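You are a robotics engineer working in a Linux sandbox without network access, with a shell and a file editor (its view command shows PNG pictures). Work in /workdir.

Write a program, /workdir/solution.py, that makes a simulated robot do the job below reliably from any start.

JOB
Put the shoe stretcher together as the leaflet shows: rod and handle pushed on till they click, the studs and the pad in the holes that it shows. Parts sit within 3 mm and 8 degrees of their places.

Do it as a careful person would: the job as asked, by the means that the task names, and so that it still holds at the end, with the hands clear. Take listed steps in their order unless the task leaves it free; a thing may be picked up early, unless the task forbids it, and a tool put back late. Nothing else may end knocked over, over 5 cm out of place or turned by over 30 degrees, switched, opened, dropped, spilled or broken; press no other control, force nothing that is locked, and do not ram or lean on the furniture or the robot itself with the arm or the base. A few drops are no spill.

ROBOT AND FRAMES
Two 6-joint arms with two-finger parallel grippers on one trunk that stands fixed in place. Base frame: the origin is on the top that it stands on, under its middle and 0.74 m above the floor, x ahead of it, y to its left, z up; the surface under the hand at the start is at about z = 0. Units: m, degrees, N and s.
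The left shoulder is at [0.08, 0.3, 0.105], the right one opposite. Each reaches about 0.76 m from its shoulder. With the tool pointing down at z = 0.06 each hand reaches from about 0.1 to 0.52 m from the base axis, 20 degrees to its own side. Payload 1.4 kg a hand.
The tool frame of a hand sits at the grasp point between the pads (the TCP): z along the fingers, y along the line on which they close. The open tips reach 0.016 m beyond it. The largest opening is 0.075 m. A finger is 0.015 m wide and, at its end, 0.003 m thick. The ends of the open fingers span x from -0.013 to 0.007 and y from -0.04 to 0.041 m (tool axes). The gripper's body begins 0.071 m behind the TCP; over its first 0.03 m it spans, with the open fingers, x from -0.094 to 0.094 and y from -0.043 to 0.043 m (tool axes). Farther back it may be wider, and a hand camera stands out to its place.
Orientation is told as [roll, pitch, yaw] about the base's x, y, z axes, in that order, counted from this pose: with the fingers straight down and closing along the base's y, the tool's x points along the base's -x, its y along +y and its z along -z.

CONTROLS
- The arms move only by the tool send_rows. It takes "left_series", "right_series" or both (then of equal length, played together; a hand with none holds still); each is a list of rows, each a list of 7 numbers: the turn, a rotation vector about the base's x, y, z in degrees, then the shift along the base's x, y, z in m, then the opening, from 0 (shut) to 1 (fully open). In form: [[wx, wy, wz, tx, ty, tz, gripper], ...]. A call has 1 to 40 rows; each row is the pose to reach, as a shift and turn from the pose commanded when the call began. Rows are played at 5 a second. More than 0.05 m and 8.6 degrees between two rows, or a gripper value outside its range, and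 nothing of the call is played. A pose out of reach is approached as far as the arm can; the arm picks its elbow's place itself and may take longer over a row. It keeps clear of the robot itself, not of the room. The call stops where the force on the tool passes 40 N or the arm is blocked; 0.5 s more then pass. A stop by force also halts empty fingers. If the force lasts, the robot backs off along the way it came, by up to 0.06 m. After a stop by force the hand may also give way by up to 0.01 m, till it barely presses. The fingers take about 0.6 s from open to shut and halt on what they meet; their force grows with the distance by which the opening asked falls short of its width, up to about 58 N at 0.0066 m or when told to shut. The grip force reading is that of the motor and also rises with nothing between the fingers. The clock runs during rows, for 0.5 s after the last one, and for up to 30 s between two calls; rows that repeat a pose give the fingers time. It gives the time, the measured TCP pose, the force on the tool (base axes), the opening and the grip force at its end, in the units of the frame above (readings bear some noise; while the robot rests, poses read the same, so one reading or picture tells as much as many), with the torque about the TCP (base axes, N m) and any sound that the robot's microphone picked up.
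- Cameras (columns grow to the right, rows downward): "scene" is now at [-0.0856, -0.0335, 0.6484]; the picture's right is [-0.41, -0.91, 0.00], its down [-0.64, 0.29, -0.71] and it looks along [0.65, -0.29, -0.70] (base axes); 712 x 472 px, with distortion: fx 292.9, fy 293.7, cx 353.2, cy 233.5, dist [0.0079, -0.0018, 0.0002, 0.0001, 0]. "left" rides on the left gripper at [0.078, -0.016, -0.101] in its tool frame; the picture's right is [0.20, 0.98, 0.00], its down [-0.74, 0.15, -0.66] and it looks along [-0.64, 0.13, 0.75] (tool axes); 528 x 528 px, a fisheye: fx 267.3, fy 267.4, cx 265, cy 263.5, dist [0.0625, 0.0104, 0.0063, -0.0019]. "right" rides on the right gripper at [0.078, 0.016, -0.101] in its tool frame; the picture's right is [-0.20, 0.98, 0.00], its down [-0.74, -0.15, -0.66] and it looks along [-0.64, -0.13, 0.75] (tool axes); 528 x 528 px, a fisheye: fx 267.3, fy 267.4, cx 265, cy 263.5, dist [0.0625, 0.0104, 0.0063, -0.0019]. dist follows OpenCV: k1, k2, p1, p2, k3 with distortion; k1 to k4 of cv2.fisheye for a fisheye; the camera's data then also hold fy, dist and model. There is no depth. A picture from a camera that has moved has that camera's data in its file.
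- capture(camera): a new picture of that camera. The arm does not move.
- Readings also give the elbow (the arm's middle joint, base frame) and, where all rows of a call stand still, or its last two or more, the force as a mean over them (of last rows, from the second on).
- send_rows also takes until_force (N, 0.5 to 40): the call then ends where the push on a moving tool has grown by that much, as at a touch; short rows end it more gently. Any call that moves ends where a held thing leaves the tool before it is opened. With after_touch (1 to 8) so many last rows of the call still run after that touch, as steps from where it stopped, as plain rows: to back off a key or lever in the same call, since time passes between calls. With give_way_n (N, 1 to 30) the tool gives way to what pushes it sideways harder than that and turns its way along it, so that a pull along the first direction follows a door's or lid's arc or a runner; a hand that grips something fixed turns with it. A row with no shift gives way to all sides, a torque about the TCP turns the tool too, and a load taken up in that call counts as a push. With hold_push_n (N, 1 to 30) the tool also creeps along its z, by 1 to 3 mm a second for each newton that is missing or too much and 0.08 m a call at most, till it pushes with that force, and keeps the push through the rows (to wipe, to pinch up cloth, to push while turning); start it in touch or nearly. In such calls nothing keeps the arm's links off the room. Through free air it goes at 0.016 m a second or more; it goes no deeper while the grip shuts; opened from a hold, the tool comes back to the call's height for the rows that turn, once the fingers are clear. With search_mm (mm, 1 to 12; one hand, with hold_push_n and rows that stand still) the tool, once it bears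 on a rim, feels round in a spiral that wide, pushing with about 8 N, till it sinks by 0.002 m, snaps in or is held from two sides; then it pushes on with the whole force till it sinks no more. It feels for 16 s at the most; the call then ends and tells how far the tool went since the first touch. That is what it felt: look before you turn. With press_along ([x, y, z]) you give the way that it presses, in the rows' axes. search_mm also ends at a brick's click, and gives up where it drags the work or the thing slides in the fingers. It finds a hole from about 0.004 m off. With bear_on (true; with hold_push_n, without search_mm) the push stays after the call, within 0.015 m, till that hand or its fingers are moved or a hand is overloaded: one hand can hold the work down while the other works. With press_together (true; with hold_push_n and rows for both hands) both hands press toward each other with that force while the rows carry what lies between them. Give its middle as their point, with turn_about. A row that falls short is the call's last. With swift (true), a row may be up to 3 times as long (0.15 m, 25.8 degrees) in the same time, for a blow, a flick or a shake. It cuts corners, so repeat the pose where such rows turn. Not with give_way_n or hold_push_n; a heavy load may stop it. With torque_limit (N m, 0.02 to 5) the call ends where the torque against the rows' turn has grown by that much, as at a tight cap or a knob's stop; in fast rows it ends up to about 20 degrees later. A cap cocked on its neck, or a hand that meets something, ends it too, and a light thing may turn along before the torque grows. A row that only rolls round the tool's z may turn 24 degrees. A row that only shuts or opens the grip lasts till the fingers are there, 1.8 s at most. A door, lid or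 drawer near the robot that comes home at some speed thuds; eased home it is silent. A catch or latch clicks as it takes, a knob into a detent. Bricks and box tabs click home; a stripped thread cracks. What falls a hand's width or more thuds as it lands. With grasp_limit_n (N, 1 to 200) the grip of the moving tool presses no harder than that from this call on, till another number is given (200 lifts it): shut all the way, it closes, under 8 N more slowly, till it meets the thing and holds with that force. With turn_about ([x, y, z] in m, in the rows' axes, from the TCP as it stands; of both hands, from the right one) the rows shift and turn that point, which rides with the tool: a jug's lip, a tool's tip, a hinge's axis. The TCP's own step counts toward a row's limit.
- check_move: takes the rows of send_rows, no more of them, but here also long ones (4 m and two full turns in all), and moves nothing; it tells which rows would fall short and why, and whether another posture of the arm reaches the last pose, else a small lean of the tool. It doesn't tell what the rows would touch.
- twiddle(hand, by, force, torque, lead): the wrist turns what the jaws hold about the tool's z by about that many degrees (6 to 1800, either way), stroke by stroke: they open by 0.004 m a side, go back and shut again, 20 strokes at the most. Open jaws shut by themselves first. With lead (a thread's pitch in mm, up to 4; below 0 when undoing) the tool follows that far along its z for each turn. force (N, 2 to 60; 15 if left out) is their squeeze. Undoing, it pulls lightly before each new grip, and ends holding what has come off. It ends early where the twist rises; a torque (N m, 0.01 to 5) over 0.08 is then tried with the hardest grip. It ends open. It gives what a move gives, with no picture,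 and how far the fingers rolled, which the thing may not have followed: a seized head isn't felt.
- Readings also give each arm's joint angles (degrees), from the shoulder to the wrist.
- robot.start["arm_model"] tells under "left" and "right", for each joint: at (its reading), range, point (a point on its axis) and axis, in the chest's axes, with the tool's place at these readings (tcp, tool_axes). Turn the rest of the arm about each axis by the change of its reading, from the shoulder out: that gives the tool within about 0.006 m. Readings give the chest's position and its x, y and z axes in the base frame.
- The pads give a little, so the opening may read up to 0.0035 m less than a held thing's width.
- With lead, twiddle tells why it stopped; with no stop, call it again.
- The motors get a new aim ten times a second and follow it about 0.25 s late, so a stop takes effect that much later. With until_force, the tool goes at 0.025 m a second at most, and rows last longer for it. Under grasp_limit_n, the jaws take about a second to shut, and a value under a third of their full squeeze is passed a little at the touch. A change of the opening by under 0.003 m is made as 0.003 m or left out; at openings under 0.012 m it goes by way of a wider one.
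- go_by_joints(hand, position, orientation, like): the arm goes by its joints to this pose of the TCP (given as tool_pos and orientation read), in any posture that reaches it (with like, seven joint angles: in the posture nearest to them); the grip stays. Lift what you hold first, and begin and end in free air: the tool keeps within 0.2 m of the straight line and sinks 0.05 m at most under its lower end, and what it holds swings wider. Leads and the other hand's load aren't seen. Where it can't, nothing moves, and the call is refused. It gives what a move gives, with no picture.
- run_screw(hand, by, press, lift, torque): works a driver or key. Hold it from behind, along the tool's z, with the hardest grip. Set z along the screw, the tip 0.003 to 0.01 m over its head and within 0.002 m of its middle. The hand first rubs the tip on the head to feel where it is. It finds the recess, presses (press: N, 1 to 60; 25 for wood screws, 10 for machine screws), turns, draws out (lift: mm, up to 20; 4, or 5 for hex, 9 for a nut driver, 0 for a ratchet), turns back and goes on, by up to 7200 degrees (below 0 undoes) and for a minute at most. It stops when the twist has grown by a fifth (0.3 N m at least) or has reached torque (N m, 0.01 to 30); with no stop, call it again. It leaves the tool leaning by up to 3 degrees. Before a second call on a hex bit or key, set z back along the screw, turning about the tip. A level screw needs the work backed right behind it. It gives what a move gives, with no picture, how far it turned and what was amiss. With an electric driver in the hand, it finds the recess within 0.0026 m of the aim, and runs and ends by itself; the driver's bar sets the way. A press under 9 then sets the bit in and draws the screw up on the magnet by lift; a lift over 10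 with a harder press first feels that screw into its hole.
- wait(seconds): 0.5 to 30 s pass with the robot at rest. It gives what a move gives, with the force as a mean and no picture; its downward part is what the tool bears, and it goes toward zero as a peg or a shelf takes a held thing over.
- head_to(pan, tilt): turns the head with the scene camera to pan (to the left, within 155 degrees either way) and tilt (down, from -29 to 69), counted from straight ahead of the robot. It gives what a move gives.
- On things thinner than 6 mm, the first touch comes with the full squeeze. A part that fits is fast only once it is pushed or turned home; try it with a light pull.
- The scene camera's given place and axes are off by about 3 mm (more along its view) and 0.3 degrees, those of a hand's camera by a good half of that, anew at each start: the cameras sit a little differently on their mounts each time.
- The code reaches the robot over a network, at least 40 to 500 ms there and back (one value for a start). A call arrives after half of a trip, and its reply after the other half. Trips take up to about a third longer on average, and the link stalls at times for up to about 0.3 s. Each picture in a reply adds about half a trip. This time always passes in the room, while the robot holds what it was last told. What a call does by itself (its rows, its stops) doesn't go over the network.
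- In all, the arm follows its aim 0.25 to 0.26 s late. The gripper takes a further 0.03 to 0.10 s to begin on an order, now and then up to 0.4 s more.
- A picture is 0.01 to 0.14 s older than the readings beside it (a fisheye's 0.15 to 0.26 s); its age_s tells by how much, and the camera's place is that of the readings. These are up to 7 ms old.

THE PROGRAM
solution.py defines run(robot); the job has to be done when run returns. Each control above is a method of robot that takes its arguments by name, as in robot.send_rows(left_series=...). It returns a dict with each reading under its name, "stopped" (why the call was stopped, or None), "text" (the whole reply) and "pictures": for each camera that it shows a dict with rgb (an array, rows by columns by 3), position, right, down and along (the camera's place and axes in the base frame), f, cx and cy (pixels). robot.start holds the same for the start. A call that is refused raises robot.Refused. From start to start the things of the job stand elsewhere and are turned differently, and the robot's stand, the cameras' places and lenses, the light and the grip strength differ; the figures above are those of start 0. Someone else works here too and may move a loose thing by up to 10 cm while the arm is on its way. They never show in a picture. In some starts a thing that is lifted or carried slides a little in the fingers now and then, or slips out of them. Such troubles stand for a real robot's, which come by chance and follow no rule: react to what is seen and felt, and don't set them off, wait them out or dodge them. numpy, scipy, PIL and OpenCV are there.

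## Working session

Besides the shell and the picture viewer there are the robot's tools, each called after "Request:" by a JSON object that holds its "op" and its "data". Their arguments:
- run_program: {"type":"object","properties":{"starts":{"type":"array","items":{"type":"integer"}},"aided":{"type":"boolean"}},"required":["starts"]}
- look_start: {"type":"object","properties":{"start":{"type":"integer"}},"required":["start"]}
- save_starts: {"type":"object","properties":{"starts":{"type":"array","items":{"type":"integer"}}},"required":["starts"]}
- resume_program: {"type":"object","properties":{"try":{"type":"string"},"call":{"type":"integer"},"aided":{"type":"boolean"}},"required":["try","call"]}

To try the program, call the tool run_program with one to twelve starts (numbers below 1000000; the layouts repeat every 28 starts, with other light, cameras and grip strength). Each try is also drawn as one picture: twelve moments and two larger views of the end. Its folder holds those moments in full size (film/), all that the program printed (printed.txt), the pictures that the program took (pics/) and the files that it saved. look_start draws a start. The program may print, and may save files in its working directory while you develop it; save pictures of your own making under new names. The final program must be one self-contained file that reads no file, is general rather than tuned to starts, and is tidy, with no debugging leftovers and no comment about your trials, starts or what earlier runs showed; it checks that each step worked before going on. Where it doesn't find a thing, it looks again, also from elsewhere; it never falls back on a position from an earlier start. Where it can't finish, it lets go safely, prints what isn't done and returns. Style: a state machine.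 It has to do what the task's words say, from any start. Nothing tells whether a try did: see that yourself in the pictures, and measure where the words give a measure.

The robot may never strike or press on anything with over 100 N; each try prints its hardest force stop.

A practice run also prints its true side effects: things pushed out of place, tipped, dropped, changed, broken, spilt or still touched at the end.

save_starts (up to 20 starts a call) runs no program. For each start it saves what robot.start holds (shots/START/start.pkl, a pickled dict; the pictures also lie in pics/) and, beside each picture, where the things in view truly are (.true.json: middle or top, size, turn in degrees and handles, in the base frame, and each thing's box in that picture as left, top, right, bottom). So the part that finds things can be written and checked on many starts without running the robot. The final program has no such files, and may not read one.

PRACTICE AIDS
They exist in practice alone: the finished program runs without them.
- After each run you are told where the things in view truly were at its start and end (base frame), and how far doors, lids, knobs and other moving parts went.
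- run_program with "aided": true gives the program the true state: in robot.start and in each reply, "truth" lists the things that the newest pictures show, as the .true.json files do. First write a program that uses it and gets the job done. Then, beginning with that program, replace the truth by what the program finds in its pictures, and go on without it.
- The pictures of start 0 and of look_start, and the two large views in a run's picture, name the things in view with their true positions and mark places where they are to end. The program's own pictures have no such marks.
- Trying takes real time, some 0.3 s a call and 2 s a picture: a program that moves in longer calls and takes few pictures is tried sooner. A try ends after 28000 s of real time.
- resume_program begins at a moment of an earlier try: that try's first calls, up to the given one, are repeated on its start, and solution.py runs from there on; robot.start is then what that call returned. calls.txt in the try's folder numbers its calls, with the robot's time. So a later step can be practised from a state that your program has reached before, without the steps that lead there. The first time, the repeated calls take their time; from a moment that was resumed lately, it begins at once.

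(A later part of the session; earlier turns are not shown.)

Request:
{"op": "run_program", "data": {"starts": [559161,221454,544384,416790,974383,885879,167963,615323,630724,293566,499792,353497]}}

```text
start 559161: the program ran to its end; ended at 868 s after 413 calls; force stops 0; side effects: none; picture: runs/056_start559161/film.png
truly, at the start (base frame, m): stretcher toe block middle [0.366, -0.036, 0.031], turned 121.0 degrees; length spacer middle [0.437, -0.339, 0.035], turned -50.0 degrees; stretcher heel block middle [0.635, -0.334, 0.032], turned 152.0 degrees; bunion stud middle [0.168, -0.048, 0.032], turned -50.0 degrees; bunion stud middle [0.199, -0.085, 0.032], turned -50.0 degrees; bunion stud middle [0.23, -0.122, 0.032], turned -50.0 degrees; instep pad middle [0.231, -0.029, 0.032], turned -50.0 degrees; stretcher rod middle [0.341, -0.224, 0.033], turned -140.0 degrees; stretcher handle middle [0.521, -0.404, 0.034], turned 124.0 degrees; parts rack middle [0.357, -0.229, 0.021], turned -50.0 degrees; shoe stretcher project board middle [0.427, -0.172, 0.005], turned -50.0 degrees; shoe stretcher leaflet middle [0.662, 0.027, 0.133], turned -46.0 degrees
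truly, at the end (base frame, m): stretcher toe block middle [0.355, -0.025, 0.031], turned 127.0 degrees; length spacer middle [0.419, -0.105, 0.032], turned -51.0 degrees; stretcher heel block middle [0.45, -0.144, 0.032], turned -51.0 degrees; bunion stud middle [0.374, -0.021, 0.043], turned -81.0 degrees; bunion stud middle [0.332, -0.023, 0.039], turned 175.0 degrees; bunion stud middle [0.343, 0.017, 0.036], turned 143.0 degrees; instep pad middle [0.378, -0.053, 0.049], turned -96.0 degrees; stretcher handle middle [0.478, -0.178, 0.033], turned -151.0 degrees; parts rack middle [0.357, -0.23, 0.021], turned -50.0 degrees
The shoe stretcher is put together.

start 221454: the program ran to its end; ended at 735 s after 355 calls; force stops 0; side effects: none; picture: runs/056_start221454/film.png
truly, at the start (base frame, m): stretcher toe block middle [0.277, -0.087, 0.031], turned 125.0 degrees; length spacer middle [0.367, -0.385, 0.035], turned -47.0 degrees; stretcher heel block middle [0.604, -0.36, 0.032], turned 131.0 degrees; bunion stud middle [0.081, -0.112, 0.032], turned -47.0 degrees; bunion stud middle [0.114, -0.147, 0.032], turned -47.0 degrees; bunion stud middle [0.147, -0.182, 0.032], turned -47.0 degrees; instep pad middle [0.142, -0.089, 0.032], turned -47.0 degrees; stretcher rod middle [0.265, -0.276, 0.033], turned -137.0 degrees; stretcher handle middle [0.456, -0.444, 0.034], turned 127.0 degrees; shoe stretcher project board middle [0.347, -0.219, 0.005], turned -47.0 degrees; parts rack middle [0.281, -0.28, 0.021], turned -47.0 degrees; shoe stretcher leaflet middle [0.571, -0.018, 0.133], turned -45.0 degrees
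truly, at the end (base frame, m): stretcher toe block middle [0.27, -0.077, 0.031], turned 133.0 degrees; length spacer middle [0.34, -0.151, 0.032], turned -47.0 degrees; stretcher heel block middle [0.372, -0.185, 0.032], turned -47.0 degrees; bunion stud middle [0.288, -0.071, 0.043], turned -17.0 degrees; bunion stud middle [0.246, -0.077, 0.039], turned -152.0 degrees; bunion stud middle [0.254, -0.035, 0.036], turned 28.0 degrees; instep pad middle [0.295, -0.103, 0.049], turned -61.0 degrees; stretcher handle middle [0.404, -0.22, 0.033], turned -143.0 degrees; parts rack middle [0.281, -0.281, 0.021], turned -47.0 degrees; shoe stretcher project board middle [0.347, -0.219, 0.005], turned -47.0 degrees
The shoe stretcher is put together.

start 544384: the program ran to its end; ended at 720 s after 354 calls; force stops 0; side effects: none; picture: runs/056_start544384/film.png
truly, at the start (base frame, m): stretcher toe block middle [0.383, -0.047, 0.031], turned 126.0 degrees; length spacer middle [0.481, -0.343, 0.035], turned -45.0 degrees; stretcher heel block middle [0.691, -0.323, 0.032], turned -155.0 degrees; bunion stud middle [0.188, -0.078, 0.032], turned -45.0 degrees; bunion stud middle [0.222, -0.112, 0.032], turned -45.0 degrees; bunion stud middle [0.256, -0.146, 0.032], turned -45.0 degrees; instep pad middle [0.248, -0.053, 0.032], turned -45.0 degrees; stretcher rod middle [0.376, -0.237, 0.033], turned -135.0 degrees; stretcher handle middle [0.571, -0.4, 0.034], turned 129.0 degrees; parts rack middle [0.393, -0.241, 0.021], turned -45.0 degrees; shoe stretcher project board middle [0.456, -0.178, 0.005], turned -45.0 degrees; shoe stretcher leaflet middle [0.668, 0.016, 0.133], turned -46.0 degrees
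truly, at the end (base frame, m): stretcher toe block middle [0.372, -0.041, 0.031], turned 132.0 degrees; length spacer middle [0.441, -0.116, 0.032], turned -47.0 degrees; stretcher heel block middle [0.474, -0.15, 0.032], turned -47.0 degrees; bunion stud middle [0.39, -0.035, 0.043], turned 76.0 degrees; bunion stud middle [0.348, -0.041, 0.039], turned -2.0 degrees; bunion stud middle [0.357, 0.001, 0.036], turned 133.0 degrees; instep pad middle [0.397, -0.067, 0.049], turned -62.0 degrees; stretcher handle middle [0.505, -0.184, 0.033], turned 76.0 degrees; parts rack middle [0.394, -0.24, 0.021], turned -45.0 degrees
The shoe stretcher is put together.

start 416790: the program ran to its end; ended at 779 s after 376 calls; force stops 0; side effects: none; picture: runs/056_start416790/film.png
truly, at the start (base frame, m): stretcher toe block middle [0.315, -0.047, 0.031], turned 126.0 degrees; length spacer middle [0.414, -0.342, 0.035], turned -45.0 degrees; stretcher heel block middle [0.593, -0.333, 0.032], turned 67.0 degrees; bunion stud middle [0.12, -0.078, 0.032], turned -45.0 degrees; bunion stud middle [0.154, -0.112, 0.032], turned -45.0 degrees; bunion stud middle [0.188, -0.146, 0.032], turned -45.0 degrees; instep pad middle [0.18, -0.053, 0.032], turned -45.0 degrees; stretcher rod middle [0.308, -0.237, 0.033], turned -135.0 degrees; stretcher handle middle [0.505, -0.399, 0.034], turned 136.0 degrees; parts rack middle [0.325, -0.24, 0.021], turned -45.0 degrees; shoe stretcher project board middle [0.389, -0.177, 0.005], turned -45.0 degrees; shoe stretcher leaflet middle [0.635, -0.005, 0.133], turned -46.0 degrees
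truly, at the end (base frame, m): stretcher toe block middle [0.307, -0.035, 0.031], turned 131.0 degrees; length spacer middle [0.375, -0.111, 0.032], turned -48.0 degrees; stretcher heel block middle [0.408, -0.147, 0.032], turned -48.0 degrees; bunion stud middle [0.326, -0.031, 0.043], turned 162.0 degrees; bunion stud middle [0.284, -0.034, 0.039], turned 177.0 degrees; bunion stud middle [0.293, 0.007, 0.036], turned -33.0 degrees; instep pad middle [0.331, -0.062, 0.049], turned -78.0 degrees; stretcher handle middle [0.438, -0.182, 0.033], turned -150.0 degrees; parts rack middle [0.325, -0.241, 0.021], turned -45.0 degrees; shoe stretcher project board middle [0.389, -0.177, 0.005], turned -45.0 degrees
The shoe stretcher is put together.

start 974383: the program ran to its end; ended at 834 s after 406 calls; force stops 0; side effects: none; picture: runs/056_start974383/film.png
truly, at the start (base frame, m): stretcher toe block middle [0.346, -0.075, 0.031], turned 127.0 degrees; length spacer middle [0.448, -0.37, 0.035], turned -45.0 degrees; stretcher heel block middle [0.667, -0.338, 0.032], turned 161.0 degrees; bunion stud middle [0.152, -0.108, 0.032], turned -45.0 degrees; bunion stud middle [0.186, -0.141, 0.032], turned -45.0 degrees; bunion stud middle [0.22, -0.175, 0.032], turned -45.0 degrees; instep pad middle [0.211, -0.083, 0.032], turned -45.0 degrees; stretcher rod middle [0.341, -0.265, 0.033], turned -135.0 degrees; parts rack middle [0.358, -0.269, 0.021], turned -45.0 degrees; shoe stretcher project board middle [0.421, -0.205, 0.005], turned -45.0 degrees; shoe stretcher leaflet middle [0.636, -0.009, 0.133], turned -45.0 degrees
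truly, at the end (base frame, m): stretcher toe block middle [0.338, -0.065, 0.031], turned 132.0 degrees; length spacer middle [0.408, -0.139, 0.032], turned -47.0 degrees; stretcher heel block middle [0.442, -0.173, 0.032], turned -46.0 degrees; bunion stud middle [0.356, -0.059, 0.043], turned -153.0 degrees; bunion stud middle [0.315, -0.065, 0.039], turned 45.0 degrees; bunion stud middle [0.322, -0.024, 0.036], turned 149.0 degrees; instep pad middle [0.363, -0.09, 0.049], turned 133.0 degrees; stretcher handle middle [0.473, -0.207, 0.033], turned -143.0 degrees; parts rack middle [0.359, -0.268, 0.021], turned -44.0 degrees
The shoe stretcher is put together.

start 885879: the program ran to its end; ended at 654 s after 319 calls; force stops 0; side effects: none; picture: runs/056_start885879/film.png
truly, at the start (base frame, m): stretcher toe block middle [0.31, -0.113, 0.031], turned 126.0 degrees; length spacer middle [0.412, -0.407, 0.035], turned -44.0 degrees; stretcher heel block middle [0.589, -0.416, 0.032], turned 41.0 degrees; bunion stud middle [0.115, -0.146, 0.032], turned -44.0 degrees; bunion stud middle [0.149, -0.179, 0.032], turned -44.0 degrees; bunion stud middle [0.184, -0.213, 0.032], turned -44.0 degrees; instep pad middle [0.175, -0.12, 0.032], turned -44.0 degrees; stretcher rod middle [0.305, -0.303, 0.033], turned -134.0 degrees; stretcher handle middle [0.503, -0.462, 0.034], turned 129.0 degrees; shoe stretcher project board middle [0.385, -0.242, 0.005], turned -44.0 degrees; parts rack middle [0.322, -0.306, 0.021], turned -44.0 degrees; shoe stretcher leaflet middle [0.59, -0.046, 0.133], turned -45.0 degrees
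truly, at the end (base frame, m): stretcher toe block middle [0.305, -0.108, 0.031], turned 134.0 degrees; length spacer middle [0.377, -0.181, 0.032], turned -45.0 degrees; stretcher heel block middle [0.41, -0.215, 0.032], turned -46.0 degrees; bunion stud middle [0.324, -0.103, 0.043], turned 30.0 degrees; bunion stud middle [0.282, -0.109, 0.039], turned 31.0 degrees; bunion stud middle [0.289, -0.068, 0.036], turned 14.0 degrees; instep pad middle [0.331, -0.134, 0.049], turned -31.0 degrees; stretcher rod middle [0.394, -0.198, 0.033], turned -136.0 degrees; stretcher handle middle [0.443, -0.248, 0.033], turned -141.0 degrees; parts rack middle [0.322, -0.306, 0.021], turned -44.0 degrees; shoe stretcher project board middle [0.385, -0.242, 0.005], turned -44.0 degrees
The shoe stretcher is put together.

start 167963: the program ran to its end; ended at 800 s after 386 calls; force stops 0; side effects: none; picture: runs/056_start167963/film.png
truly, at the start (base frame, m): stretcher toe block middle [0.351, -0.153, 0.031], turned 127.0 degrees; length spacer middle [0.45, -0.448, 0.035], turned -45.0 degrees; stretcher heel block middle [0.629, -0.392, 0.032], turned -140.0 degrees; bunion stud middle [0.156, -0.184, 0.032], turned -45.0 degrees; bunion stud middle [0.19, -0.218, 0.032], turned -45.0 degrees; bunion stud middle [0.223, -0.252, 0.032], turned -45.0 degrees; instep pad middle [0.216, -0.159, 0.032], turned -45.0 degrees; stretcher rod middle [0.344, -0.343, 0.033], turned -135.0 degrees; stretcher handle middle [0.54, -0.505, 0.034], turned 129.0 degrees; parts rack middle [0.361, -0.346, 0.021], turned -45.0 degrees; shoe stretcher project board middle [0.424, -0.283, 0.005], turned -45.0 degrees
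truly, at the end (base frame, m): stretcher toe block middle [0.341, -0.143, 0.031], turned 133.0 degrees; length spacer middle [0.411, -0.217, 0.032], turned -46.0 degrees; stretcher heel block middle [0.445, -0.252, 0.032], turned -46.0 degrees; bunion stud middle [0.359, -0.138, 0.043], turned 21.0 degrees; bunion stud middle [0.318, -0.143, 0.039], turned -108.0 degrees; bunion stud middle [0.325, -0.101, 0.036], turned -122.0 degrees; instep pad middle [0.366, -0.168, 0.049], turned 148.0 degrees; stretcher handle middle [0.477, -0.284, 0.033], turned -140.0 degrees; parts rack middle [0.361, -0.347, 0.021], turned -45.0 degrees; shoe stretcher project board middle [0.424, -0.283, 0.005], turned -45.0 degrees
The shoe stretcher is put together.

start 615323: the program ran to its end; ended at 1204 s after 501 calls; force stops 0; side effects: none; picture: runs/056_start615323/film.png
truly, at the start (base frame, m): stretcher toe block middle [0.397, -0.059, 0.031], turned 123.0 degrees; length spacer middle [0.481, -0.359, 0.035], turned -48.0 degrees; stretcher heel block middle [0.66, -0.38, 0.032], turned 50.0 degrees; bunion stud middle [0.201, -0.08, 0.032], turned -48.0 degrees; bunion stud middle [0.233, -0.116, 0.032], turned -48.0 degrees; bunion stud middle [0.265, -0.151, 0.032], turned -48.0 degrees; instep pad middle [0.262, -0.058, 0.032], turned -48.0 degrees; stretcher rod middle [0.381, -0.248, 0.033], turned -138.0 degrees; stretcher handle middle [0.569, -0.419, 0.034], turned 126.0 degrees; parts rack middle [0.398, -0.253, 0.021], turned -48.0 degrees; shoe stretcher project board middle [0.464, -0.192, 0.005], turned -48.0 degrees; shoe stretcher leaflet middle [0.661, 0.025, 0.133], turned -45.0 degrees
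truly, at the end (base frame, m): stretcher toe block middle [0.379, -0.047, 0.031], turned 126.0 degrees; length spacer middle [0.441, -0.128, 0.032], turned -53.0 degrees; stretcher heel block middle [0.47, -0.168, 0.032], turned -53.0 degrees; bunion stud middle [0.398, -0.043, 0.043], turned -128.0 degrees; bunion stud middle [0.356, -0.045, 0.039], turned 22.0 degrees; bunion stud middle [0.367, -0.004, 0.036], turned 158.0 degrees; instep pad middle [0.4, -0.076, 0.049], turned -8.0 degrees; stretcher handle middle [0.497, -0.203, 0.033], turned -149.0 degrees; parts rack middle [0.398, -0.253, 0.021], turned -48.0 degrees
The shoe stretcher is put together.

start 630724: the program ran to its end; ended at 672 s after 313 calls; force stops 0; side effects: none; picture: runs/056_start630724/film.png
truly, at the start (base frame, m): stretcher toe block middle [0.34, -0.206, 0.031], turned 82.0 degrees; length spacer middle [0.201, -0.485, 0.035], turned -90.0 degrees; stretcher heel block middle [0.372, -0.612, 0.032], turned -70.0 degrees; bunion stud middle [0.18, -0.09, 0.032], turned -90.0 degrees; bunion stud middle [0.18, -0.138, 0.032], turned -90.0 degrees; bunion stud middle [0.18, -0.186, 0.032], turned -90.0 degrees; instep pad middle [0.24, -0.115, 0.032], turned -90.0 degrees; stretcher rod middle [0.201, -0.335, 0.033], turned 180.0 degrees; stretcher handle middle [0.225, -0.589, 0.034], turned 84.0 degrees; shoe stretcher project board middle [0.3, -0.35, 0.005], turned -90.0 degrees; shoe stretcher leaflet middle [0.585, -0.35, 0.133], turned -90.0 degrees; parts rack middle [0.21, -0.35, 0.021], turned -90.0 degrees
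truly, at the end (base frame, m): stretcher toe block middle [0.34, -0.199, 0.031], turned 85.0 degrees; length spacer middle [0.334, -0.301, 0.032], turned -93.0 degrees; stretcher heel block middle [0.331, -0.349, 0.032], turned -93.0 degrees; bunion stud middle [0.356, -0.209, 0.043], turned -153.0 degrees; bunion stud middle [0.324, -0.182, 0.039], turned 131.0 degrees; bunion stud middle [0.359, -0.159, 0.036], turned -63.0 degrees; instep pad middle [0.337, -0.235, 0.049], turned 87.0 degrees; stretcher rod middle [0.332, -0.326, 0.033], turned 177.0 degrees; stretcher handle middle [0.328, -0.395, 0.033], turned 171.0 degrees; parts rack middle [0.211, -0.35, 0.021], turned -90.0 degrees; shoe stretcher project board middle [0.3, -0.35, 0.005], turned -90.0 degrees
The shoe stretcher is put together.

start 293566: the program ran to its end; ended at 1058 s after 487 calls; force stops 0; side effects: none; picture: runs/056_start293566/film.png
truly, at the start (base frame, m): stretcher toe block middle [0.338, 0.073, 0.031], turned 165.0 degrees; length spacer middle [0.598, -0.099, 0.035], turned -7.0 degrees; stretcher heel block middle [0.738, 0.081, 0.032], turned 165.0 degrees; bunion stud middle [0.204, -0.071, 0.032], turned -7.0 degrees; bunion stud middle [0.251, -0.077, 0.032], turned -7.0 degrees; bunion stud middle [0.299, -0.083, 0.032], turned -7.0 degrees; instep pad middle [0.236, -0.015, 0.032], turned -7.0 degrees; stretcher rod middle [0.45, -0.081, 0.033], turned -97.0 degrees; stretcher handle middle [0.704, -0.087, 0.034], turned 167.0 degrees; shoe stretcher leaflet middle [0.533, 0.334, 0.133], turned 0.0 degrees; shoe stretcher project board middle [0.476, 0.016, 0.005], turned -7.0 degrees; parts rack middle [0.465, -0.073, 0.021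], turned -7.0 degrees
truly, at the end (base frame, m): stretcher toe block middle [0.323, 0.073, 0.031], turned 174.0 degrees; length spacer middle [0.425, 0.062, 0.032], turned -6.0 degrees; stretcher heel block middle [0.472, 0.058, 0.032], turned -6.0 degrees; bunion stud middle [0.334, 0.089, 0.043], turned -50.0 degrees; bunion stud middle [0.306, 0.058, 0.039], turned 5.0 degrees; bunion stud middle [0.284, 0.094, 0.036], turned 145.0 degrees; instep pad middle [0.359, 0.069, 0.049], turned 85.0 degrees; stretcher handle middle [0.519, 0.053, 0.033], turned -102.0 degrees; shoe stretcher leaflet middle [0.533, 0.334, 0.133], turned 0.0 degrees
The shoe stretcher is put together.

start 499792: the program ran to its end; ended at 1056 s after 469 calls; force stops 0; side effects: none; picture: runs/056_start499792/film.png
truly, at the start (base frame, m): stretcher toe block middle [0.256, 0.09, 0.031], turned 173.0 degrees; length spacer middle [0.535, -0.049, 0.035], turned 0.0 degrees; stretcher heel block middle [0.684, 0.166, 0.032], turned 76.0 degrees; bunion stud middle [0.14, -0.07, 0.032], turned 0.0 degrees; bunion stud middle [0.188, -0.07, 0.032], turned 0.0 degrees; bunion stud middle [0.236, -0.07, 0.032], turned 0.0 degrees; instep pad middle [0.165, -0.01, 0.032], turned 0.0 degrees; stretcher rod middle [0.385, -0.049, 0.033], turned -90.0 degrees; stretcher handle middle [0.639, -0.025, 0.034], turned -179.0 degrees; shoe stretcher leaflet middle [0.401, 0.341, 0.133], turned -1.0 degrees; shoe stretcher project board middle [0.4, 0.05, 0.005], turned 0.0 degrees; parts rack middle [0.4, -0.04, 0.021], turned 0.0 degrees
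truly, at the end (base frame, m): stretcher toe block middle [0.244, 0.088, 0.031], turned 180.0 degrees; length spacer middle [0.347, 0.09, 0.032], turned 1.0 degrees; stretcher heel block middle [0.395, 0.091, 0.032], turned 1.0 degrees; bunion stud middle [0.253, 0.105, 0.043], turned -59.0 degrees; bunion stud middle [0.228, 0.071, 0.039], turned -18.0 degrees; bunion stud middle [0.203, 0.105, 0.036], turned -59.0 degrees; instep pad middle [0.28, 0.089, 0.049], turned -165.0 degrees; stretcher handle middle [0.44, 0.092, 0.033], turned 99.0 degrees; shoe stretcher leaflet middle [0.401, 0.341, 0.133], turned -1.0 degrees
The shoe stretcher is put together.

start 353497: the program ran to its end; ended at 1191 s after 521 calls; force stops 0; side effects: none; picture: runs/056_start353497/film.png
truly, at the start (base frame, m): stretcher toe block middle [0.256, 0.09, 0.031], turned 172.0 degrees; length spacer middle [0.535, -0.049, 0.035], turned 0.0 degrees; stretcher heel block middle [0.687, 0.126, 0.032], turned 128.0 degrees; bunion stud middle [0.14, -0.07, 0.032], turned 0.0 degrees; bunion stud middle [0.188, -0.07, 0.032], turned 0.0 degrees; bunion stud middle [0.236, -0.07, 0.032], turned 0.0 degrees; instep pad middle [0.165, -0.01, 0.032], turned 0.0 degrees; stretcher rod middle [0.385, -0.049, 0.033], turned -90.0 degrees; stretcher handle middle [0.639, -0.025, 0.034], turned 174.0 degrees; shoe stretcher leaflet middle [0.407, 0.344, 0.133], turned -1.0 degrees; shoe stretcher project board middle [0.4, 0.05, 0.005], turned 0.0 degrees; parts rack middle [0.4, -0.04, 0.021], turned 0.0 degrees
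truly, at the end (base frame, m): stretcher toe block middle [0.247, 0.093, 0.031], turned -177.0 degrees; length spacer middle [0.349, 0.1, 0.032], turned 4.0 degrees; stretcher heel block middle [0.397, 0.104, 0.032], turned 4.0 degrees; bunion stud middle [0.255, 0.111, 0.043], turned -56.0 degrees; bunion stud middle [0.232, 0.076, 0.039], turned -11.0 degrees; bunion stud middle [0.206, 0.108, 0.036], turned -56.0 degrees; instep pad middle [0.283, 0.096, 0.049], turned -11.0 degrees; stretcher handle middle [0.443, 0.107, 0.033], turned 99.0 degrees; shoe stretcher leaflet middle [0.407, 0.344, 0.133], turned -1.0 degrees
The shoe stretcher is put together.
```

```bash
cd /workdir && cat > dev/end056.txt <<'E'
{
559161:[(355,-25),(419,-105),(450,-144),(374,-21),(332,-23),(343,17),(378,-53),(478,-178)],
221454:[(270,-77),(340,-151),(372,-185),(288,-71),(246,-77),(254,-35),(295,-103),(404,-220)],
544384:[(372,-41),(441,-116),(474,-150),(390,-35),(348,-41),(357,1),(397,-67),(505,-184)],
416790:[(307,-35),(375,-111),(408,-147),(326,-31),(284,-34),(293,7),(331,-62),(438,-182)],
974383:[(338,-65),(408,-139),(442,-173),(356,-59),(315,-65),(322,-24),(363,-90),(473,-207)],
885879:[(305,-108),(377,-181),(410,-215),(324,-103),(282,-109),(289,-68),(331,-134),(443,-248)],
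167963:[(341,-143),(411,-217),(445,-252),(359,-138),(318,-143),(325,-101),(366,-168),(477,-284)],
615323:[(379,-47),(441,-128),(470,-168),(398,-43),(356,-45),(367,-4),(400,-76),(497,-203)],
630724:[(340,-199),(334,-301),(331,-349),(356,-209),(324,-182),(359,-159),(337,-235),(328,-395)],
293566:[(323,73),(425,62),(472,58),(334,89),(306,58),(284,94),(359,69),(519,53)],
499792:[(244,88),(347,90),(395,91),(253,105),(228,71),(203,105),(280,89),(440,92)],
353497:[(247,93),(349,100),(397,104),(255,111),(232,76),(206,108),(283,96),(443,107)],
}
E
python3 dev/endcheck.py dev/end056.txt; for d in runs/056_*; do echo "$d: $(cat $d/printed.txt | tr '\n' '|')"; done; awk 'length>130' solution.py | wc -l; grep -n "open(\|import \|truth\|pickle" solution.py
```

```text
start          spacer          heel         studA         studB         studC           pad        handle  worst
559161    0.8   -0.2    3.1   -0.5   -0.2    0.3    0.1    0.3    0.8   -0.0    0.3    0.4    0.8    0.0  3.1
221454    0.2    0.5   -0.6    0.6   -1.0    0.2   -0.4   -0.5   -0.5    0.0    0.1    0.5    0.5   -0.0  1.0
544384    0.3   -0.6    0.1    0.5   -1.1    0.3   -0.3   -0.6    0.1    0.6    0.1    0.6   -0.2    0.0  1.1
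416790    0.3    0.2    1.6    0.9    0.7   -0.2    0.0    0.5    0.4    0.5    0.2   -0.0    1.4   -0.0  1.8
974383    0.2   -0.3    0.7    1.0   -0.9    0.2    0.2    0.3    0.3   -0.3   -0.6    0.9    0.4    0.0  1.2
885879    0.9    0.0    0.7   -0.3    0.8    0.0    0.6   -0.1    1.3   -0.3    0.8    0.3    1.1   -0.0  1.4
167963    0.2   -1.0    1.5   -0.8   -0.1   -0.6    0.1    0.4   -0.3    0.6   -0.6    0.6    0.4    0.0  1.7
615323    0.4    0.6    2.2   -0.4   -0.7    0.6    0.6   -0.1   -0.5   -0.6   -0.2   -0.7    0.1    0.0  2.2
630724    0.5    0.2    1.1    0.2    0.1   -0.4    0.1   -0.0   -0.0   -0.5    0.2   -0.8    0.9   -0.0  1.1
293566    0.9   -0.6    0.6    0.2    0.4    0.0    0.7    0.4    0.1   -0.1    0.3   -0.3    1.5    0.0  1.5
499792    1.4   -0.1    1.8   -0.1    0.4   -0.2   -0.3    0.3    0.4    0.8    0.1    0.3    0.5    0.0  1.8
353497    0.6   -0.3    1.2    0.3    0.3    0.4   -0.1    1.1    1.2    0.9    0.2    0.4    1.0   -0.0  1.5
runs/056_start167963: The shoe stretcher is put together.|
runs/056_start221454: The shoe stretcher is put together.|
runs/056_start293566: The shoe stretcher is put together.|
runs/056_start353497: The shoe stretcher is put together.|
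runs/056_start416790: The shoe stretcher is put together.|
runs/056_start499792: The shoe stretcher is put together.|
runs/056_start544384: The shoe stretcher is put together.|
runs/056_start559161: The shoe stretcher is put together.|
runs/056_start615323: The shoe stretcher is put together.|
runs/056_start630724: The shoe stretcher is put together.|
runs/056_start885879: The shoe stretcher is put together.|
runs/056_start974383: The shoe stretcher is put together.|
0
11:import collections
12:import contextlib
13:import enum
14:import functools
15:import itertools
16:import math
17:import re
19:import cv2
20:import numpy as np
21:from scipy.spatial import ConvexHull
22:from scipy.spatial.transform import Rotation
```

View /workdir/runs/056_start615323/film.png

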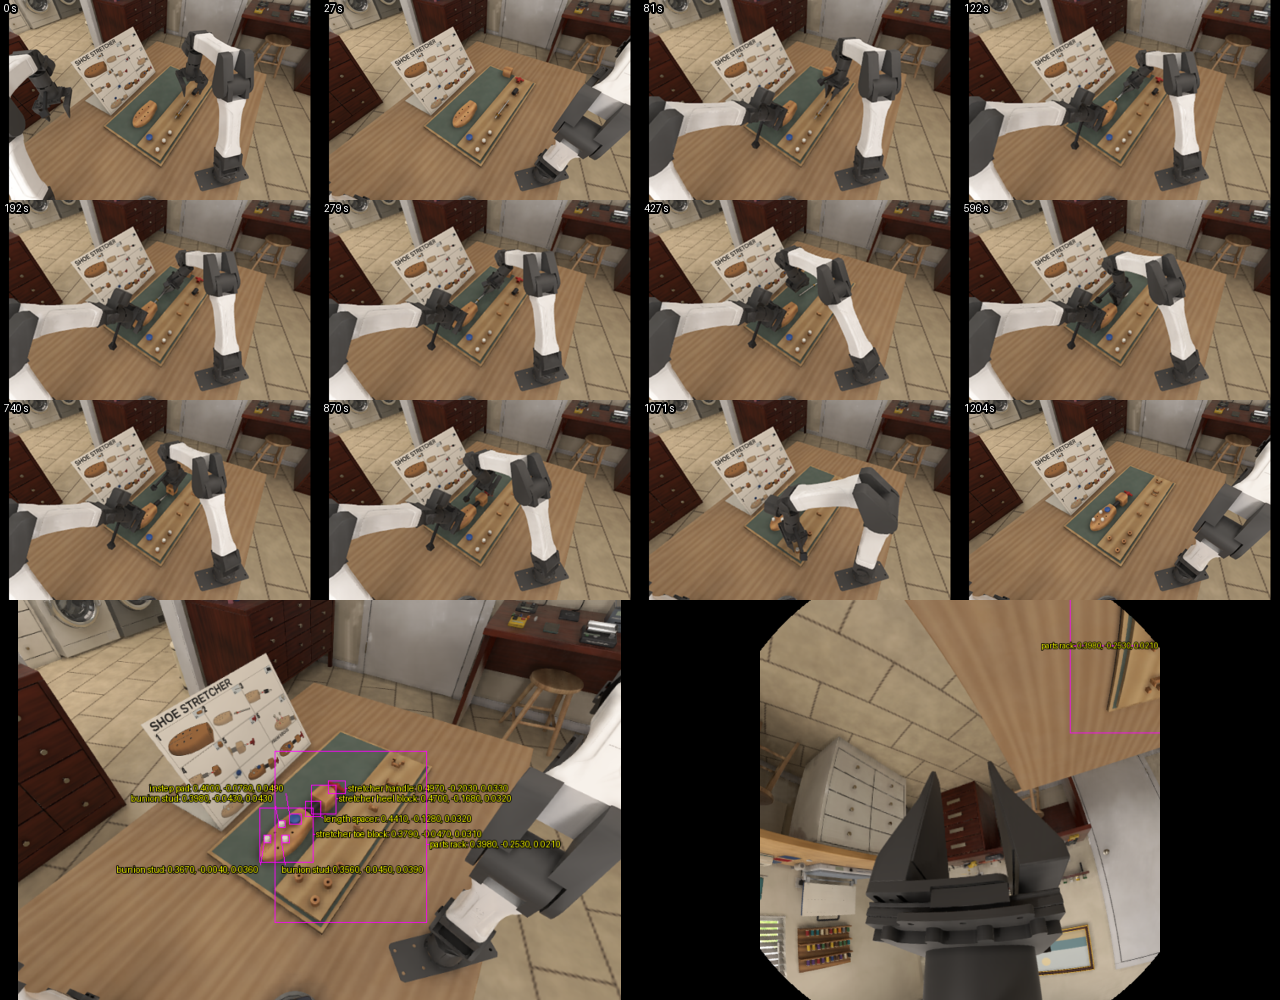

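```bash
cd /workdir && wc -l src/* && grep -n -i "heel" src/f_job.py src/b2_parts.py src/b3_parts.py src/b_shapes.py | head -100
```

```text
   206 src/a_geometry.py
   115 src/b2_parts.py
    95 src/b3_parts.py
    75 src/b_shapes.py
   103 src/c2_search.py
   473 src/c_vision.py
   325 src/d_motion.py
   199 src/e2_eyes.py
   332 src/e_plan.py
   669 src/f_job.py
  2592 total
src/f_job.py:13:HOME, NEARLY_HOME = 2.5 * MM, 7 * MM  # the handle pushes the spacer and the heel block the rest of their way
src/f_job.py:336:        eyes.lost.add("heel")
src/f_job.py:357:        if self.eyes.lost & {"toe", "heel", self.name}:
src/f_job.py:405:        name = next(name for name in ("toe", "heel", self.name) if name in eyes.lost)
src/f_job.py:564:            self.nudge_toe(4 * MM)  # the heel block lags on the mat, which closes the gaps on the rod
src/b2_parts.py:46:def heel_solids():
src/b2_parts.py:72:    "heel": heel_solids(), "rod": rod_solids(), "spacer": [Solid(lathe([(0, 11.8), (39.5, 11.8)]), "black")],
src/b3_parts.py:67:def heel_grips():
src/b3_parts.py:84:    "heel": Part("heel", shift(0.046, 0, 0), 76.4, heel_grips(), spins(360),
```

```bash
cd /workdir && cat src/f_job.py | sed -n 1,420p
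```

```text
# ---------------------------------------------------------------- the job

PARKED = {"left": np.array([60, -15, 95, 75, 0, 0]) * DEG, "right": np.array([-60, -15, 95, 75, 0, 0]) * DEG}
LOOKOUTS = [(0.24, 0.06), (0.08, 0.06), (0.15, -0.1), (-0.1, -0.1), (-0.2, 0.08), (0.15, -0.22), (-0.1, -0.22)]
BEFORE_MOUTH, FORK_PLAY = 6 * MM, 6 * MM
# Where a mouth is felt for, beside where it is seen, and the ways of feeling: (depth, aside, aside).
TRIES = np.array([(0, 0), (0, 0), (0, 1.5), (0, -1.5), (1.5, 0), (-1.5, 0), (0, 3), (0, -3)]) * MM
STRAIGHT_ON = np.array([(-BEFORE_MOUTH, 0, 0), (12 * MM, 0, 0)])
ROUND_AND_ON = np.array([(3 + 4 * t, 4.5 * t * math.cos(15 * t), 4.5 * t * math.sin(15 * t)) for t in np.linspace(0, 1, 21)]
                        + [(8, 0, 0), (20, 0, 0)]) * MM
HOME, NEARLY_HOME = 2.5 * MM, 7 * MM  # the handle pushes the spacer and the heel block the rest of their way
DELIVERED = 0.85  # the share of a push that is left once arms and parts have given way
MOST_SETBACKS, MOST_STEPS = 10, 500
FAR, TOO_FAR = 0.63, 0.665  # from both arms' feet: a part that is hard to take, and one that can't be taken


class State(enum.Enum):
    """Each state is named after the method of Job that does its work and gives the next state."""

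    SURVEY = "survey"
    CHOOSE = "choose"
    FIND = "find"
    PLAN = "plan"
    DRAW_BOARD = "draw_board"
    DRAW_RACK = "draw_rack"
    MAKE_ROOM = "make_room"
    TAKE = "take"
    PUT_DOWN = "put_down"
    LINE_UP = "line_up"
    ENGAGE = "engage"
    SEAT = "seat"
    LET_GO = "let_go"
    CHECK = "check"
    RECOVER = "recover"
    INSPECT = "inspect"
    RETURN_BOARD = "return_board"
    FINISH = "finish"
    GIVE_UP = "give_up"
    DONE = "done"


class Job:
    """name: the part in work. leg: its present carry. holder: the hand that backs the toe block.

    home: the parts that are on. crowded: those that the arms have no room to work at together.
    drawn: how far the board has been drawn toward the robot. pushed: the hardest push that each part has had.
    """

    def __init__(self, robot):
        self.rig = Rig(robot)
        self.world, self.eyes = self.rig.world, Eyes(self.rig)
        self.home, self.clicked, self.crowded = set(), set(), set()
        self.name = self.leg = self.holder = self.fork = self.problem = None
        self.misses, self.drawn, self.pushed = 0, 0.0, collections.Counter()
        self.setbacks, self.failed = collections.Counter(), collections.defaultdict(list)

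    def run(self):
        state = State.SURVEY
        for count in itertools.count():
            if state is State.DONE:
                return
            state = self.step(State.GIVE_UP if count == MOST_STEPS else state)

    def step(self, state):
        try:
            return getattr(self, state.value)()
        except (Trouble, ValueError) as trouble:
            self.problem = trouble
            self.setbacks[self.name] += 1
            return State.RECOVER if self.setbacks[self.name] < MOST_SETBACKS else State.GIVE_UP

    # -- what the states share

    def look(self, side, *needed, fresh=()):
        self.eyes.look(side, fresh)
        for name in needed:
            if name in self.eyes.lost:
                raise Trouble(f"the {name} is not where it was")

    def seat_pose(self, name):
        return self.world.pose("toe") @ PARTS[name].seat

    def off_seat(self, name):
        """Where a part's mouth is, as seen from its seat: x is how far it has yet to go."""
        return carry(inverse(self.seat_pose(name)), self.world.pose(name)[:3, 3])

    def is_engaged(self, name):
        off, askew = self.off_seat(name), angle_between(self.world.pose(name)[:3, 0], self.seat_pose(name)[:3, 0])
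        return -0.01 < off[0] < PARTS[name].entry - 6 * MM and np.linalg.norm(off[1:]) < 8 * MM and askew < 20 * DEG

    def held(self):
        """The hand that has the part in work with its grip as it is now, or None."""
        if self.leg is None or self.world.root(self.name) is None:
            return None
        side, grip = self.leg.side, self.leg.grip
        mounts = grip.mounts and self.name not in self.eyes.lost
        mounts &= not PARTS[self.name].on_rod or self.setbacks[self.name] % 4 != 3
        return side, Grip(0, self.world.relative(side, self.name), grip.point, grip.width, mounts, grip.excess)

    def distance(self, name):
        """How far a part is from the nearer arm's foot."""
        middle = carry(self.world.pose(name), SHAPES[name][0].centre)
        return min(np.linalg.norm((middle - SHOULDER[side])[:2]) for side in SIDES)

    def goal(self, distance, aside=(0, 0)):
        """The hand's pose that holds the part a distance before its seat."""
        pose = self.seat_pose(self.name) @ shift(distance, *aside) @ self.leg.goal
        return pose @ inverse(self.world.relative(self.name, self.leg.side))

    def approach(self, side, target, tool, tolerance):
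        """Brings the open hand to the pose `tool` in a thing's frame, looking at the thing on the way."""
        rig, world = self.rig, self.world
        planned = world.pose(target) @ tool
        rig.travel(side, rig.joints_for(side, backed_off(planned, HOVER), backed_off(planned, 0.045)))
        self.look(side, target)
        guide = "toe" if world.bodies[target].parent == "toe" else target  # a block may hide a part that is on the rod
        if not self.eyes.total(self.eyes.matches, guide).confirms() or self.eyes.matches[target].refutes():
            self.eyes.lost.add(target)
        for distance in (0.035, 0.018, 0, 0, 0, 0, 0):
            goal = world.pose(target) @ tool
            if target in self.eyes.lost or np.linalg.norm(goal[:3, 3] - planned[:3, 3]) > 0.02:
                raise Trouble(f"the {target} is not where it was")
            if (np.abs(carry(inverse(goal), world.pose(side)[:3, 3])) < tolerance).all():
                return
            rig.settle(side, backed_off(goal, distance), 1.0 if distance else 0.7)
            self.look(side)
        if np.linalg.norm(carry(inverse(goal), world.pose(side)[:3, 3])) > 4 * MM:
            raise Trouble(f"the {side} hand doesn't get to the {target}")

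    def view(self, point, shunned=()):
        """Looks at a point with the hand that can do so best; tells whether one can."""
        plans = [(*plan_view(self.world, side, point, shunned), side) for side in SIDES
                 if side != self.holder and not self.world.load(side)]
        _, joints, side = min(plans, key=lambda plan: plan[0], default=(math.inf, None, None))
        if joints is not None:
            self.rig.travel(side, joints)
            self.look(side)
        return joints is not None

    def withdraw(self, side, opening, distance=0.04):
        self.rig.set_opening(side, opening)
        self.rig.move(side, backed_off(self.world.pose(side), distance))

    def hold_toe(self, side, fork):
        """Stands a hand's fingers before the toe block's nose, unless they stand there already."""
        rig, world = self.rig, self.world
        if self.holder == side and np.linalg.norm(carry(inverse(self.fork), world.relative(side, "toe")[:3, 3])) < 0.02:
            return
        self.leave_toe()
        rig.set_opening(side, MAX_OPENING)
        self.approach(side, "toe", fork, 2.5 * MM)
        self.holder, self.fork = side, fork
        rig.set_opening(side, FORK_OPENING)
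        self.nudge_toe(0)
        self.look(side, "toe")

    def nudge_toe(self, distance):
        """Brings the fork up to the nose and pushes the toe block on by a distance."""
        self.rig.glide(self.holder, self.world.pose("toe") @ shift(FORK_PLAY + distance, 0, 0) @ self.fork)
        self.world.bodies["toe"].local = self.world.bodies["toe"].local @ shift(distance, 0, 0)
        self.world.loosen("toe", 2 * SLID)

    def leave_toe(self):
        side, self.holder = self.holder, None
        if side:
            self.rig.relax([side])
            self.rig.set_opening(side, MAX_OPENING)
            self.rig.move(side, raised(backed_off(self.world.pose(side), 0.05), 0.02))
            self.world.loosen("toe", SLID)

    def park(self, side):
        if side == self.holder:
            self.leave_toe()
        if np.abs(self.world.joints[side] - PARKED[side]).max() > 8 * DEG:
            self.rig.travel(side, PARKED[side])

    def has_room_to_take(self):
        """Whether the part can be taken while the other hand stands at the toe block."""
        world, side, other = self.world, self.leg.side, OTHER[self.leg.side]
        tool, fork = world.pose(self.name) @ self.leg.grip.tool, world.joints_for(other, world.pose("toe") @ self.leg.fork)
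        return self.name not in self.crowded and all(
            arms_gap({side: world.joints_for(side, backed_off(tool, way)), other: fork}) > BERTH for way in (0, HOVER))

    def holder_lean(self, push):
        return {self.holder: holding_lean(self.world, self.holder, self.world.joints[self.holder], push)}

    def brace(self):
        """Has the fork press on the mat."""
        if self.leg.fork is not None and not self.rig.lean[self.holder].any():
            self.rig.exert(self.holder_lean(0))

    def look_at_work(self, touching=False):
        """Looks at the held part before its seat; a touch moves things and bends the arm."""
        world, side = self.world, self.leg.side
        world.loosen("toe", spread([0, 0, 0.4], [1.5, 0.5, 0]) * (1 if touching else 0.4))
        if touching:
            world.loosen("board", spread([0, 0, 0.03], [0.2, 0.2, 0]))
            world.loosen(self.name, spread(0.3, 0.1))
            world.loosen_arm(side, 0.5)
        self.look(side, self.name, "toe", fresh=[self.name] * touching)

    def look_from_aside(self):
        """A hand's own camera hardly tells how far off its load is, but that of the holding hand does."""
        prior, lost = self.world.snapshot(), set(self.eyes.lost)
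        self.world.loosen(self.name, SLIPPED)
        self.eyes.look(self.leg.side, fresh=[self.name])
        self.world.loosen_arm(self.holder, 0.5)
        self.eyes.look(self.holder)
        if not self.eyes.matches[self.name].confirms():
            self.world.restore(prior)
            self.eyes.lost = lost

    def has_slipped(self):
        """Whether the hand is so far off its planned place on the part that it has to be planned anew."""
        tool, planned = self.world.relative(self.leg.side, self.name), self.leg.grip.tool
        corners = [(0, 0, 0), HAND_CAMERA[self.leg.side][:3, 3]]
        return (np.linalg.norm(carry(tool, corners) - carry(planned, corners), axis=1) > [4 * MM, 7 * MM]).any()

    def has_clicked(self):
        if self.rig.clicks:
            self.clicked.add(self.name)
        return PARTS[self.name].clicks and self.name in self.clicked

    def push(self, side, part):
        """Pushes the part home, ever harder until it clicks, with the other hand against the toe block."""
        rig, world = self.rig, self.world
        seat = self.seat_pose(self.name)
        lean = lean_for(world, side, world.joints[side], -seat[:3, 0], seat[:3, 3])
        with contextlib.suppress(Trouble):  # a stop only ends the push; what it did is seen afterwards
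            for force in np.arange(6, part.push / DELIVERED, 2) if part.clicks else [part.push]:
                leans = {side: force * lean, **(self.holder_lean(force) if part.on_rod else {})}
                lags = {arm: rig.aim[arm] + rig.bias[arm] + leans[arm] - world.joints[arm] for arm in leans}
                if self.has_clicked() or not all(bearable(world.joints[arm], lag) for arm, lag in lags.items()):
                    break
                self.pushed[self.name] = max(self.pushed[self.name], force)
                rig.exert(leans)
        rig.relax([side])  # first, or the fork's aim would rise into this arm's
        rig.relax()

    def back_out(self):
        """Draws the held part straight back if it is at or past its mouth."""
        side, off, entry = self.leg.side, self.off_seat(self.name), PARTS[self.name].entry
        if -0.01 < off[0] < entry + 0.01 and np.linalg.norm(off[1:]) < 0.015:
            way = self.seat_pose(self.name)[:3, 0] * (entry + 0.012 - off[0])
            self.rig.glide(side, shift(way) @ self.world.pose(side), step=4 * MM)

    def bring_near(self):
        """Has the held part a little way before the place where it goes on."""
        side, entry = self.leg.side, PARTS[self.name].entry
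        self.back_out()
        if np.linalg.norm(self.off_seat(self.name) - (entry + 0.012) * EX) > 0.02:
            tools = [raised(self.goal(entry + way * MM), height * MM) for way, height in ((15, 15), (14, 10), (12, 6))]
            self.rig.travel(side, self.rig.joints_for(side, *tools))
            self.look(side, self.name, "toe")

    def lose(self, name):
        """Tells the model that a part has fallen somewhere."""
        self.world.attach(name, "board")
        self.world.loosen(name, LYING)
        self.eyes.lost.add(name)
        self.eyes.tumbled.add(name)
        self.home.discard(name)
        self.clicked.discard(name)

    def set_down_here(self):
        """The last resort for a held part: lowers it on to whatever is below and lets it go."""
        rig, world, name, side = self.rig, self.world, self.name, self.leg.side
        self.back_out()
        corners = np.vstack([carry(world.pose(name), solid.corners) for solid in SHAPES[name]])
        floor = floor_under(world, corners.mean(0))[2]
        with contextlib.suppress(Trouble):
            rig.glide(side, raised(world.pose(side), floor - corners[:, 2].min()), step=4 * MM)
        rig.set_opening(side, self.leg.grip.opening(0.018))
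        self.lose(name)
        rig.move(side, backed_off(world.pose(side), 0.04))

    def slide_board(self, distance):
        """Squeezes the board between both hands and slides it along its length, pushing no harder than it takes."""
        rig, world = self.rig, self.world
        self.leave_toe()
        poses = plan_squeeze(world, distance)
        if poses is None:
            raise Trouble("there is no room to take hold of the board")

        def beside(side, gap, height):
            return world.pose("board") @ shift(0, math.copysign(gap, poses[side][1, 3]), height) @ poses[side]

        for side in SIDES:
            rig.set_opening(side, 0)
            rig.travel(side, rig.joints_for(side, beside(side, 6 * MM, 0.04)))
            for height in (0.012, 0):
                self.look(side)
                rig.settle(side, beside(side, 4 * MM, height))
        first, tools = world.pose("board"), {side: beside(side, 0, 0) for side in SIDES}
        drawn, push, gone = self.drawn, 0, 0
        with contextlib.suppress(Trouble):  # a stop only ends the slide; how far it got is seen afterwards
            for _ in range(45):
                aim = shift(first[:3, 0] * (gone + np.clip(distance - gone, -0.008, 0.008)))
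                aims = {side: rig.joints_for(side, aim @ tools[side]) for side in SIDES}
                leans = {side: lean_for(world, side, aims[side], squeezing_force(first, side, SQUEEZE, push),
                                        carry(aim @ tools[side], TIP_LENGTH * EZ)) for side in SIDES}
                share = min(1, (MOST_LEAN - 2 * DEG) / np.abs([*leans.values()]).max())
                rig.exert({side: share * lean for side, lean in leans.items()}, aims)
                step = np.mean([(world.pose(side) - tools[side])[:3, 3] @ first[:3, 0] for side in SIDES]) - gone
                world.bodies["board"].local = world.pose("board") @ shift(step, 0, 0)
                world.loosen("board", spread([0, 0, 0.1], [1, 1, 0]) * abs(step) / (2 * MM))
                gone, self.drawn = gone + step, drawn - gone - step
                push = np.clip(push + math.copysign(1.5, distance) * (abs(step) < 4 * MM), -0.7 * SQUEEZE, 0.7 * SQUEEZE)
                if (distance - gone) * np.sign(distance) < 4 * MM:
                    break
        rig.exert({side: np.zeros(6) for side in SIDES}, {side: world.joints[side] for side in SIDES})
        for side in SIDES:
            world.loosen_arm(side, 0.3)
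            rig.move(side, raised(world.pose(side), 0.05))
            rig.set_opening(side, MAX_OPENING)
        for camera in ("scene", *SIDES):
            self.eyes.look(camera)
        self.drawn = drawn - carry(inverse(first), world.pose("board")[:3, 3])[0]
        if abs(drawn - self.drawn - distance) > 0.02:
            raise Trouble("the board doesn't slide")

    # -- the states

    def survey(self):
        """Finds the board with what is on it and learns how each hand's camera truly looks."""
        rig, world, eyes = self.rig, self.world, self.eyes
        pans = [-40, 0, 40, -80, 80]
        while not eyes.locate_board():
            if not pans:
                for side in SIDES:  # a hand may hide it
                    rig.move(side, raised(world.pose(side), 0.04))
                raise Trouble("the board is nowhere to be seen")
            rig.call("head_to", pan=pans.pop(0), tilt=50)
        eyes.lost.add("heel")
        eyes.look("scene")
        eyes.locate_leaflet()
        for side in reversed(SIDES):
            joints = plan_view(world, side, carry(world.pose("toe"), [-0.06, 0, 0]))[1]
            if joints is not None:
                rig.travel(side, joints)
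                self.look(side)
                eyes.locate_leaflet()
            self.park(side)
        eyes.look("scene")
        eyes.locate_leaflet()
        self.name = next(iter(PARTS))
        return State.CHOOSE

    def choose(self):
        """Takes up the first step of the leaflet that isn't done."""
        if self.held():
            return State.FIND if "toe" in self.eyes.lost else State.PLAN
        to_do = [name for name in PARTS if name not in self.home]
        self.name, self.leg = to_do[0] if to_do else "toe", None
        if self.eyes.lost & {"toe", "heel", self.name}:
            return State.FIND
        if any(self.distance(name) > TOO_FAR for name in to_do) and room_to_draw(self.world) > 0.02:
            return State.DRAW_BOARD
        if self.name == "handle" and self.world.bodies["handle"].parent == "rack" and self.distance("handle") > FAR - 0.01:
            if self.world.relative("rack", "board")[0, 3] > -RACK_WAY / 2:
                return State.DRAW_RACK
        return State.PLAN if to_do else State.INSPECT

    def draw_board(self):
        """Brings the board within reach."""
        self.slide_board(-room_to_draw(self.world))
        return State.CHOOSE

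    def draw_rack(self):
        """Brings the handle within reach: the fingertips draw the rack a little nearer by its empty cradle."""
        rig, world = self.rig, self.world
        for side in SIDES:
            self.park(side)
        hook = plan_hook(world)
        if hook is None:
            raise Trouble("there is no room to take hold of the rack")
        side, tool = hook
        rig.set_opening(side, 0)
        rig.travel(side, rig.joints_for(side, raised(world.pose("rack") @ tool, HOVER)))
        for height in (0.02, 0):
            self.look(side)
            rig.settle(side, raised(world.pose("rack") @ tool, height))
        start, axis = world.pose("rack") @ tool, world.pose("rack")[:3, 0]
        for way in HOOK_PLAY + RACK_WAY + np.arange(0, 0.06, 0.005):
            rig.glide(side, shift(-way * axis) @ start, step=2.5 * MM)
            gone = (start - world.pose(side))[:3, 3] @ axis - HOOK_PLAY
            if gone > RACK_WAY - 4 * MM:
                break
        world.bodies["rack"].local = world.bodies["rack"].local @ shift(-gone, 0, 0)
        world.loosen("rack", 3 * SLID)
        free = shift(HOOK_PLAY * axis) @ world.pose(side)
        rig.move(side, free, raised(free, HOVER))
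        rig.set_opening(side, MAX_OPENING)
        self.look(side)
        self.view(world.pose("handle")[:3, 3])
        if world.relative("rack", "board")[0, 3] > -RACK_WAY / 2:
            raise Trouble("the rack doesn't slide")
        return State.CHOOSE

    def find(self):
        """Looks for a lost thing: where the scene camera suggests, where it was, then all round."""
        world, eyes = self.world, self.eyes
        name = next(name for name in ("toe", "heel", self.name) if name in eyes.lost)
        places = [floor_under(world, world.pose(name)[:3, 3])] if world.is_known(name) else []
        eyes.look("scene")
        hints = eyes.patches(name, 2)
        places = [place for _, place in hints[:1]] + places + [place for _, place in hints[1:]]
        shunned = []
        if name == "toe" or self.held():
            self.leave_toe()
        for place in places + [carry(world.pose("board"), [*spot, 0]) for spot in LOOKOUTS] + places:
            if self.view(place, shunned):
                if name not in eyes.lost or eyes.search(name):
                    return State.CHOOSE
                shunned.append(world.camera_pose(eyes.picture)[:3, 3])
                if len(shunned) > 2:
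                    eyes.tumbled.add(name)
        for side in SIDES:
```

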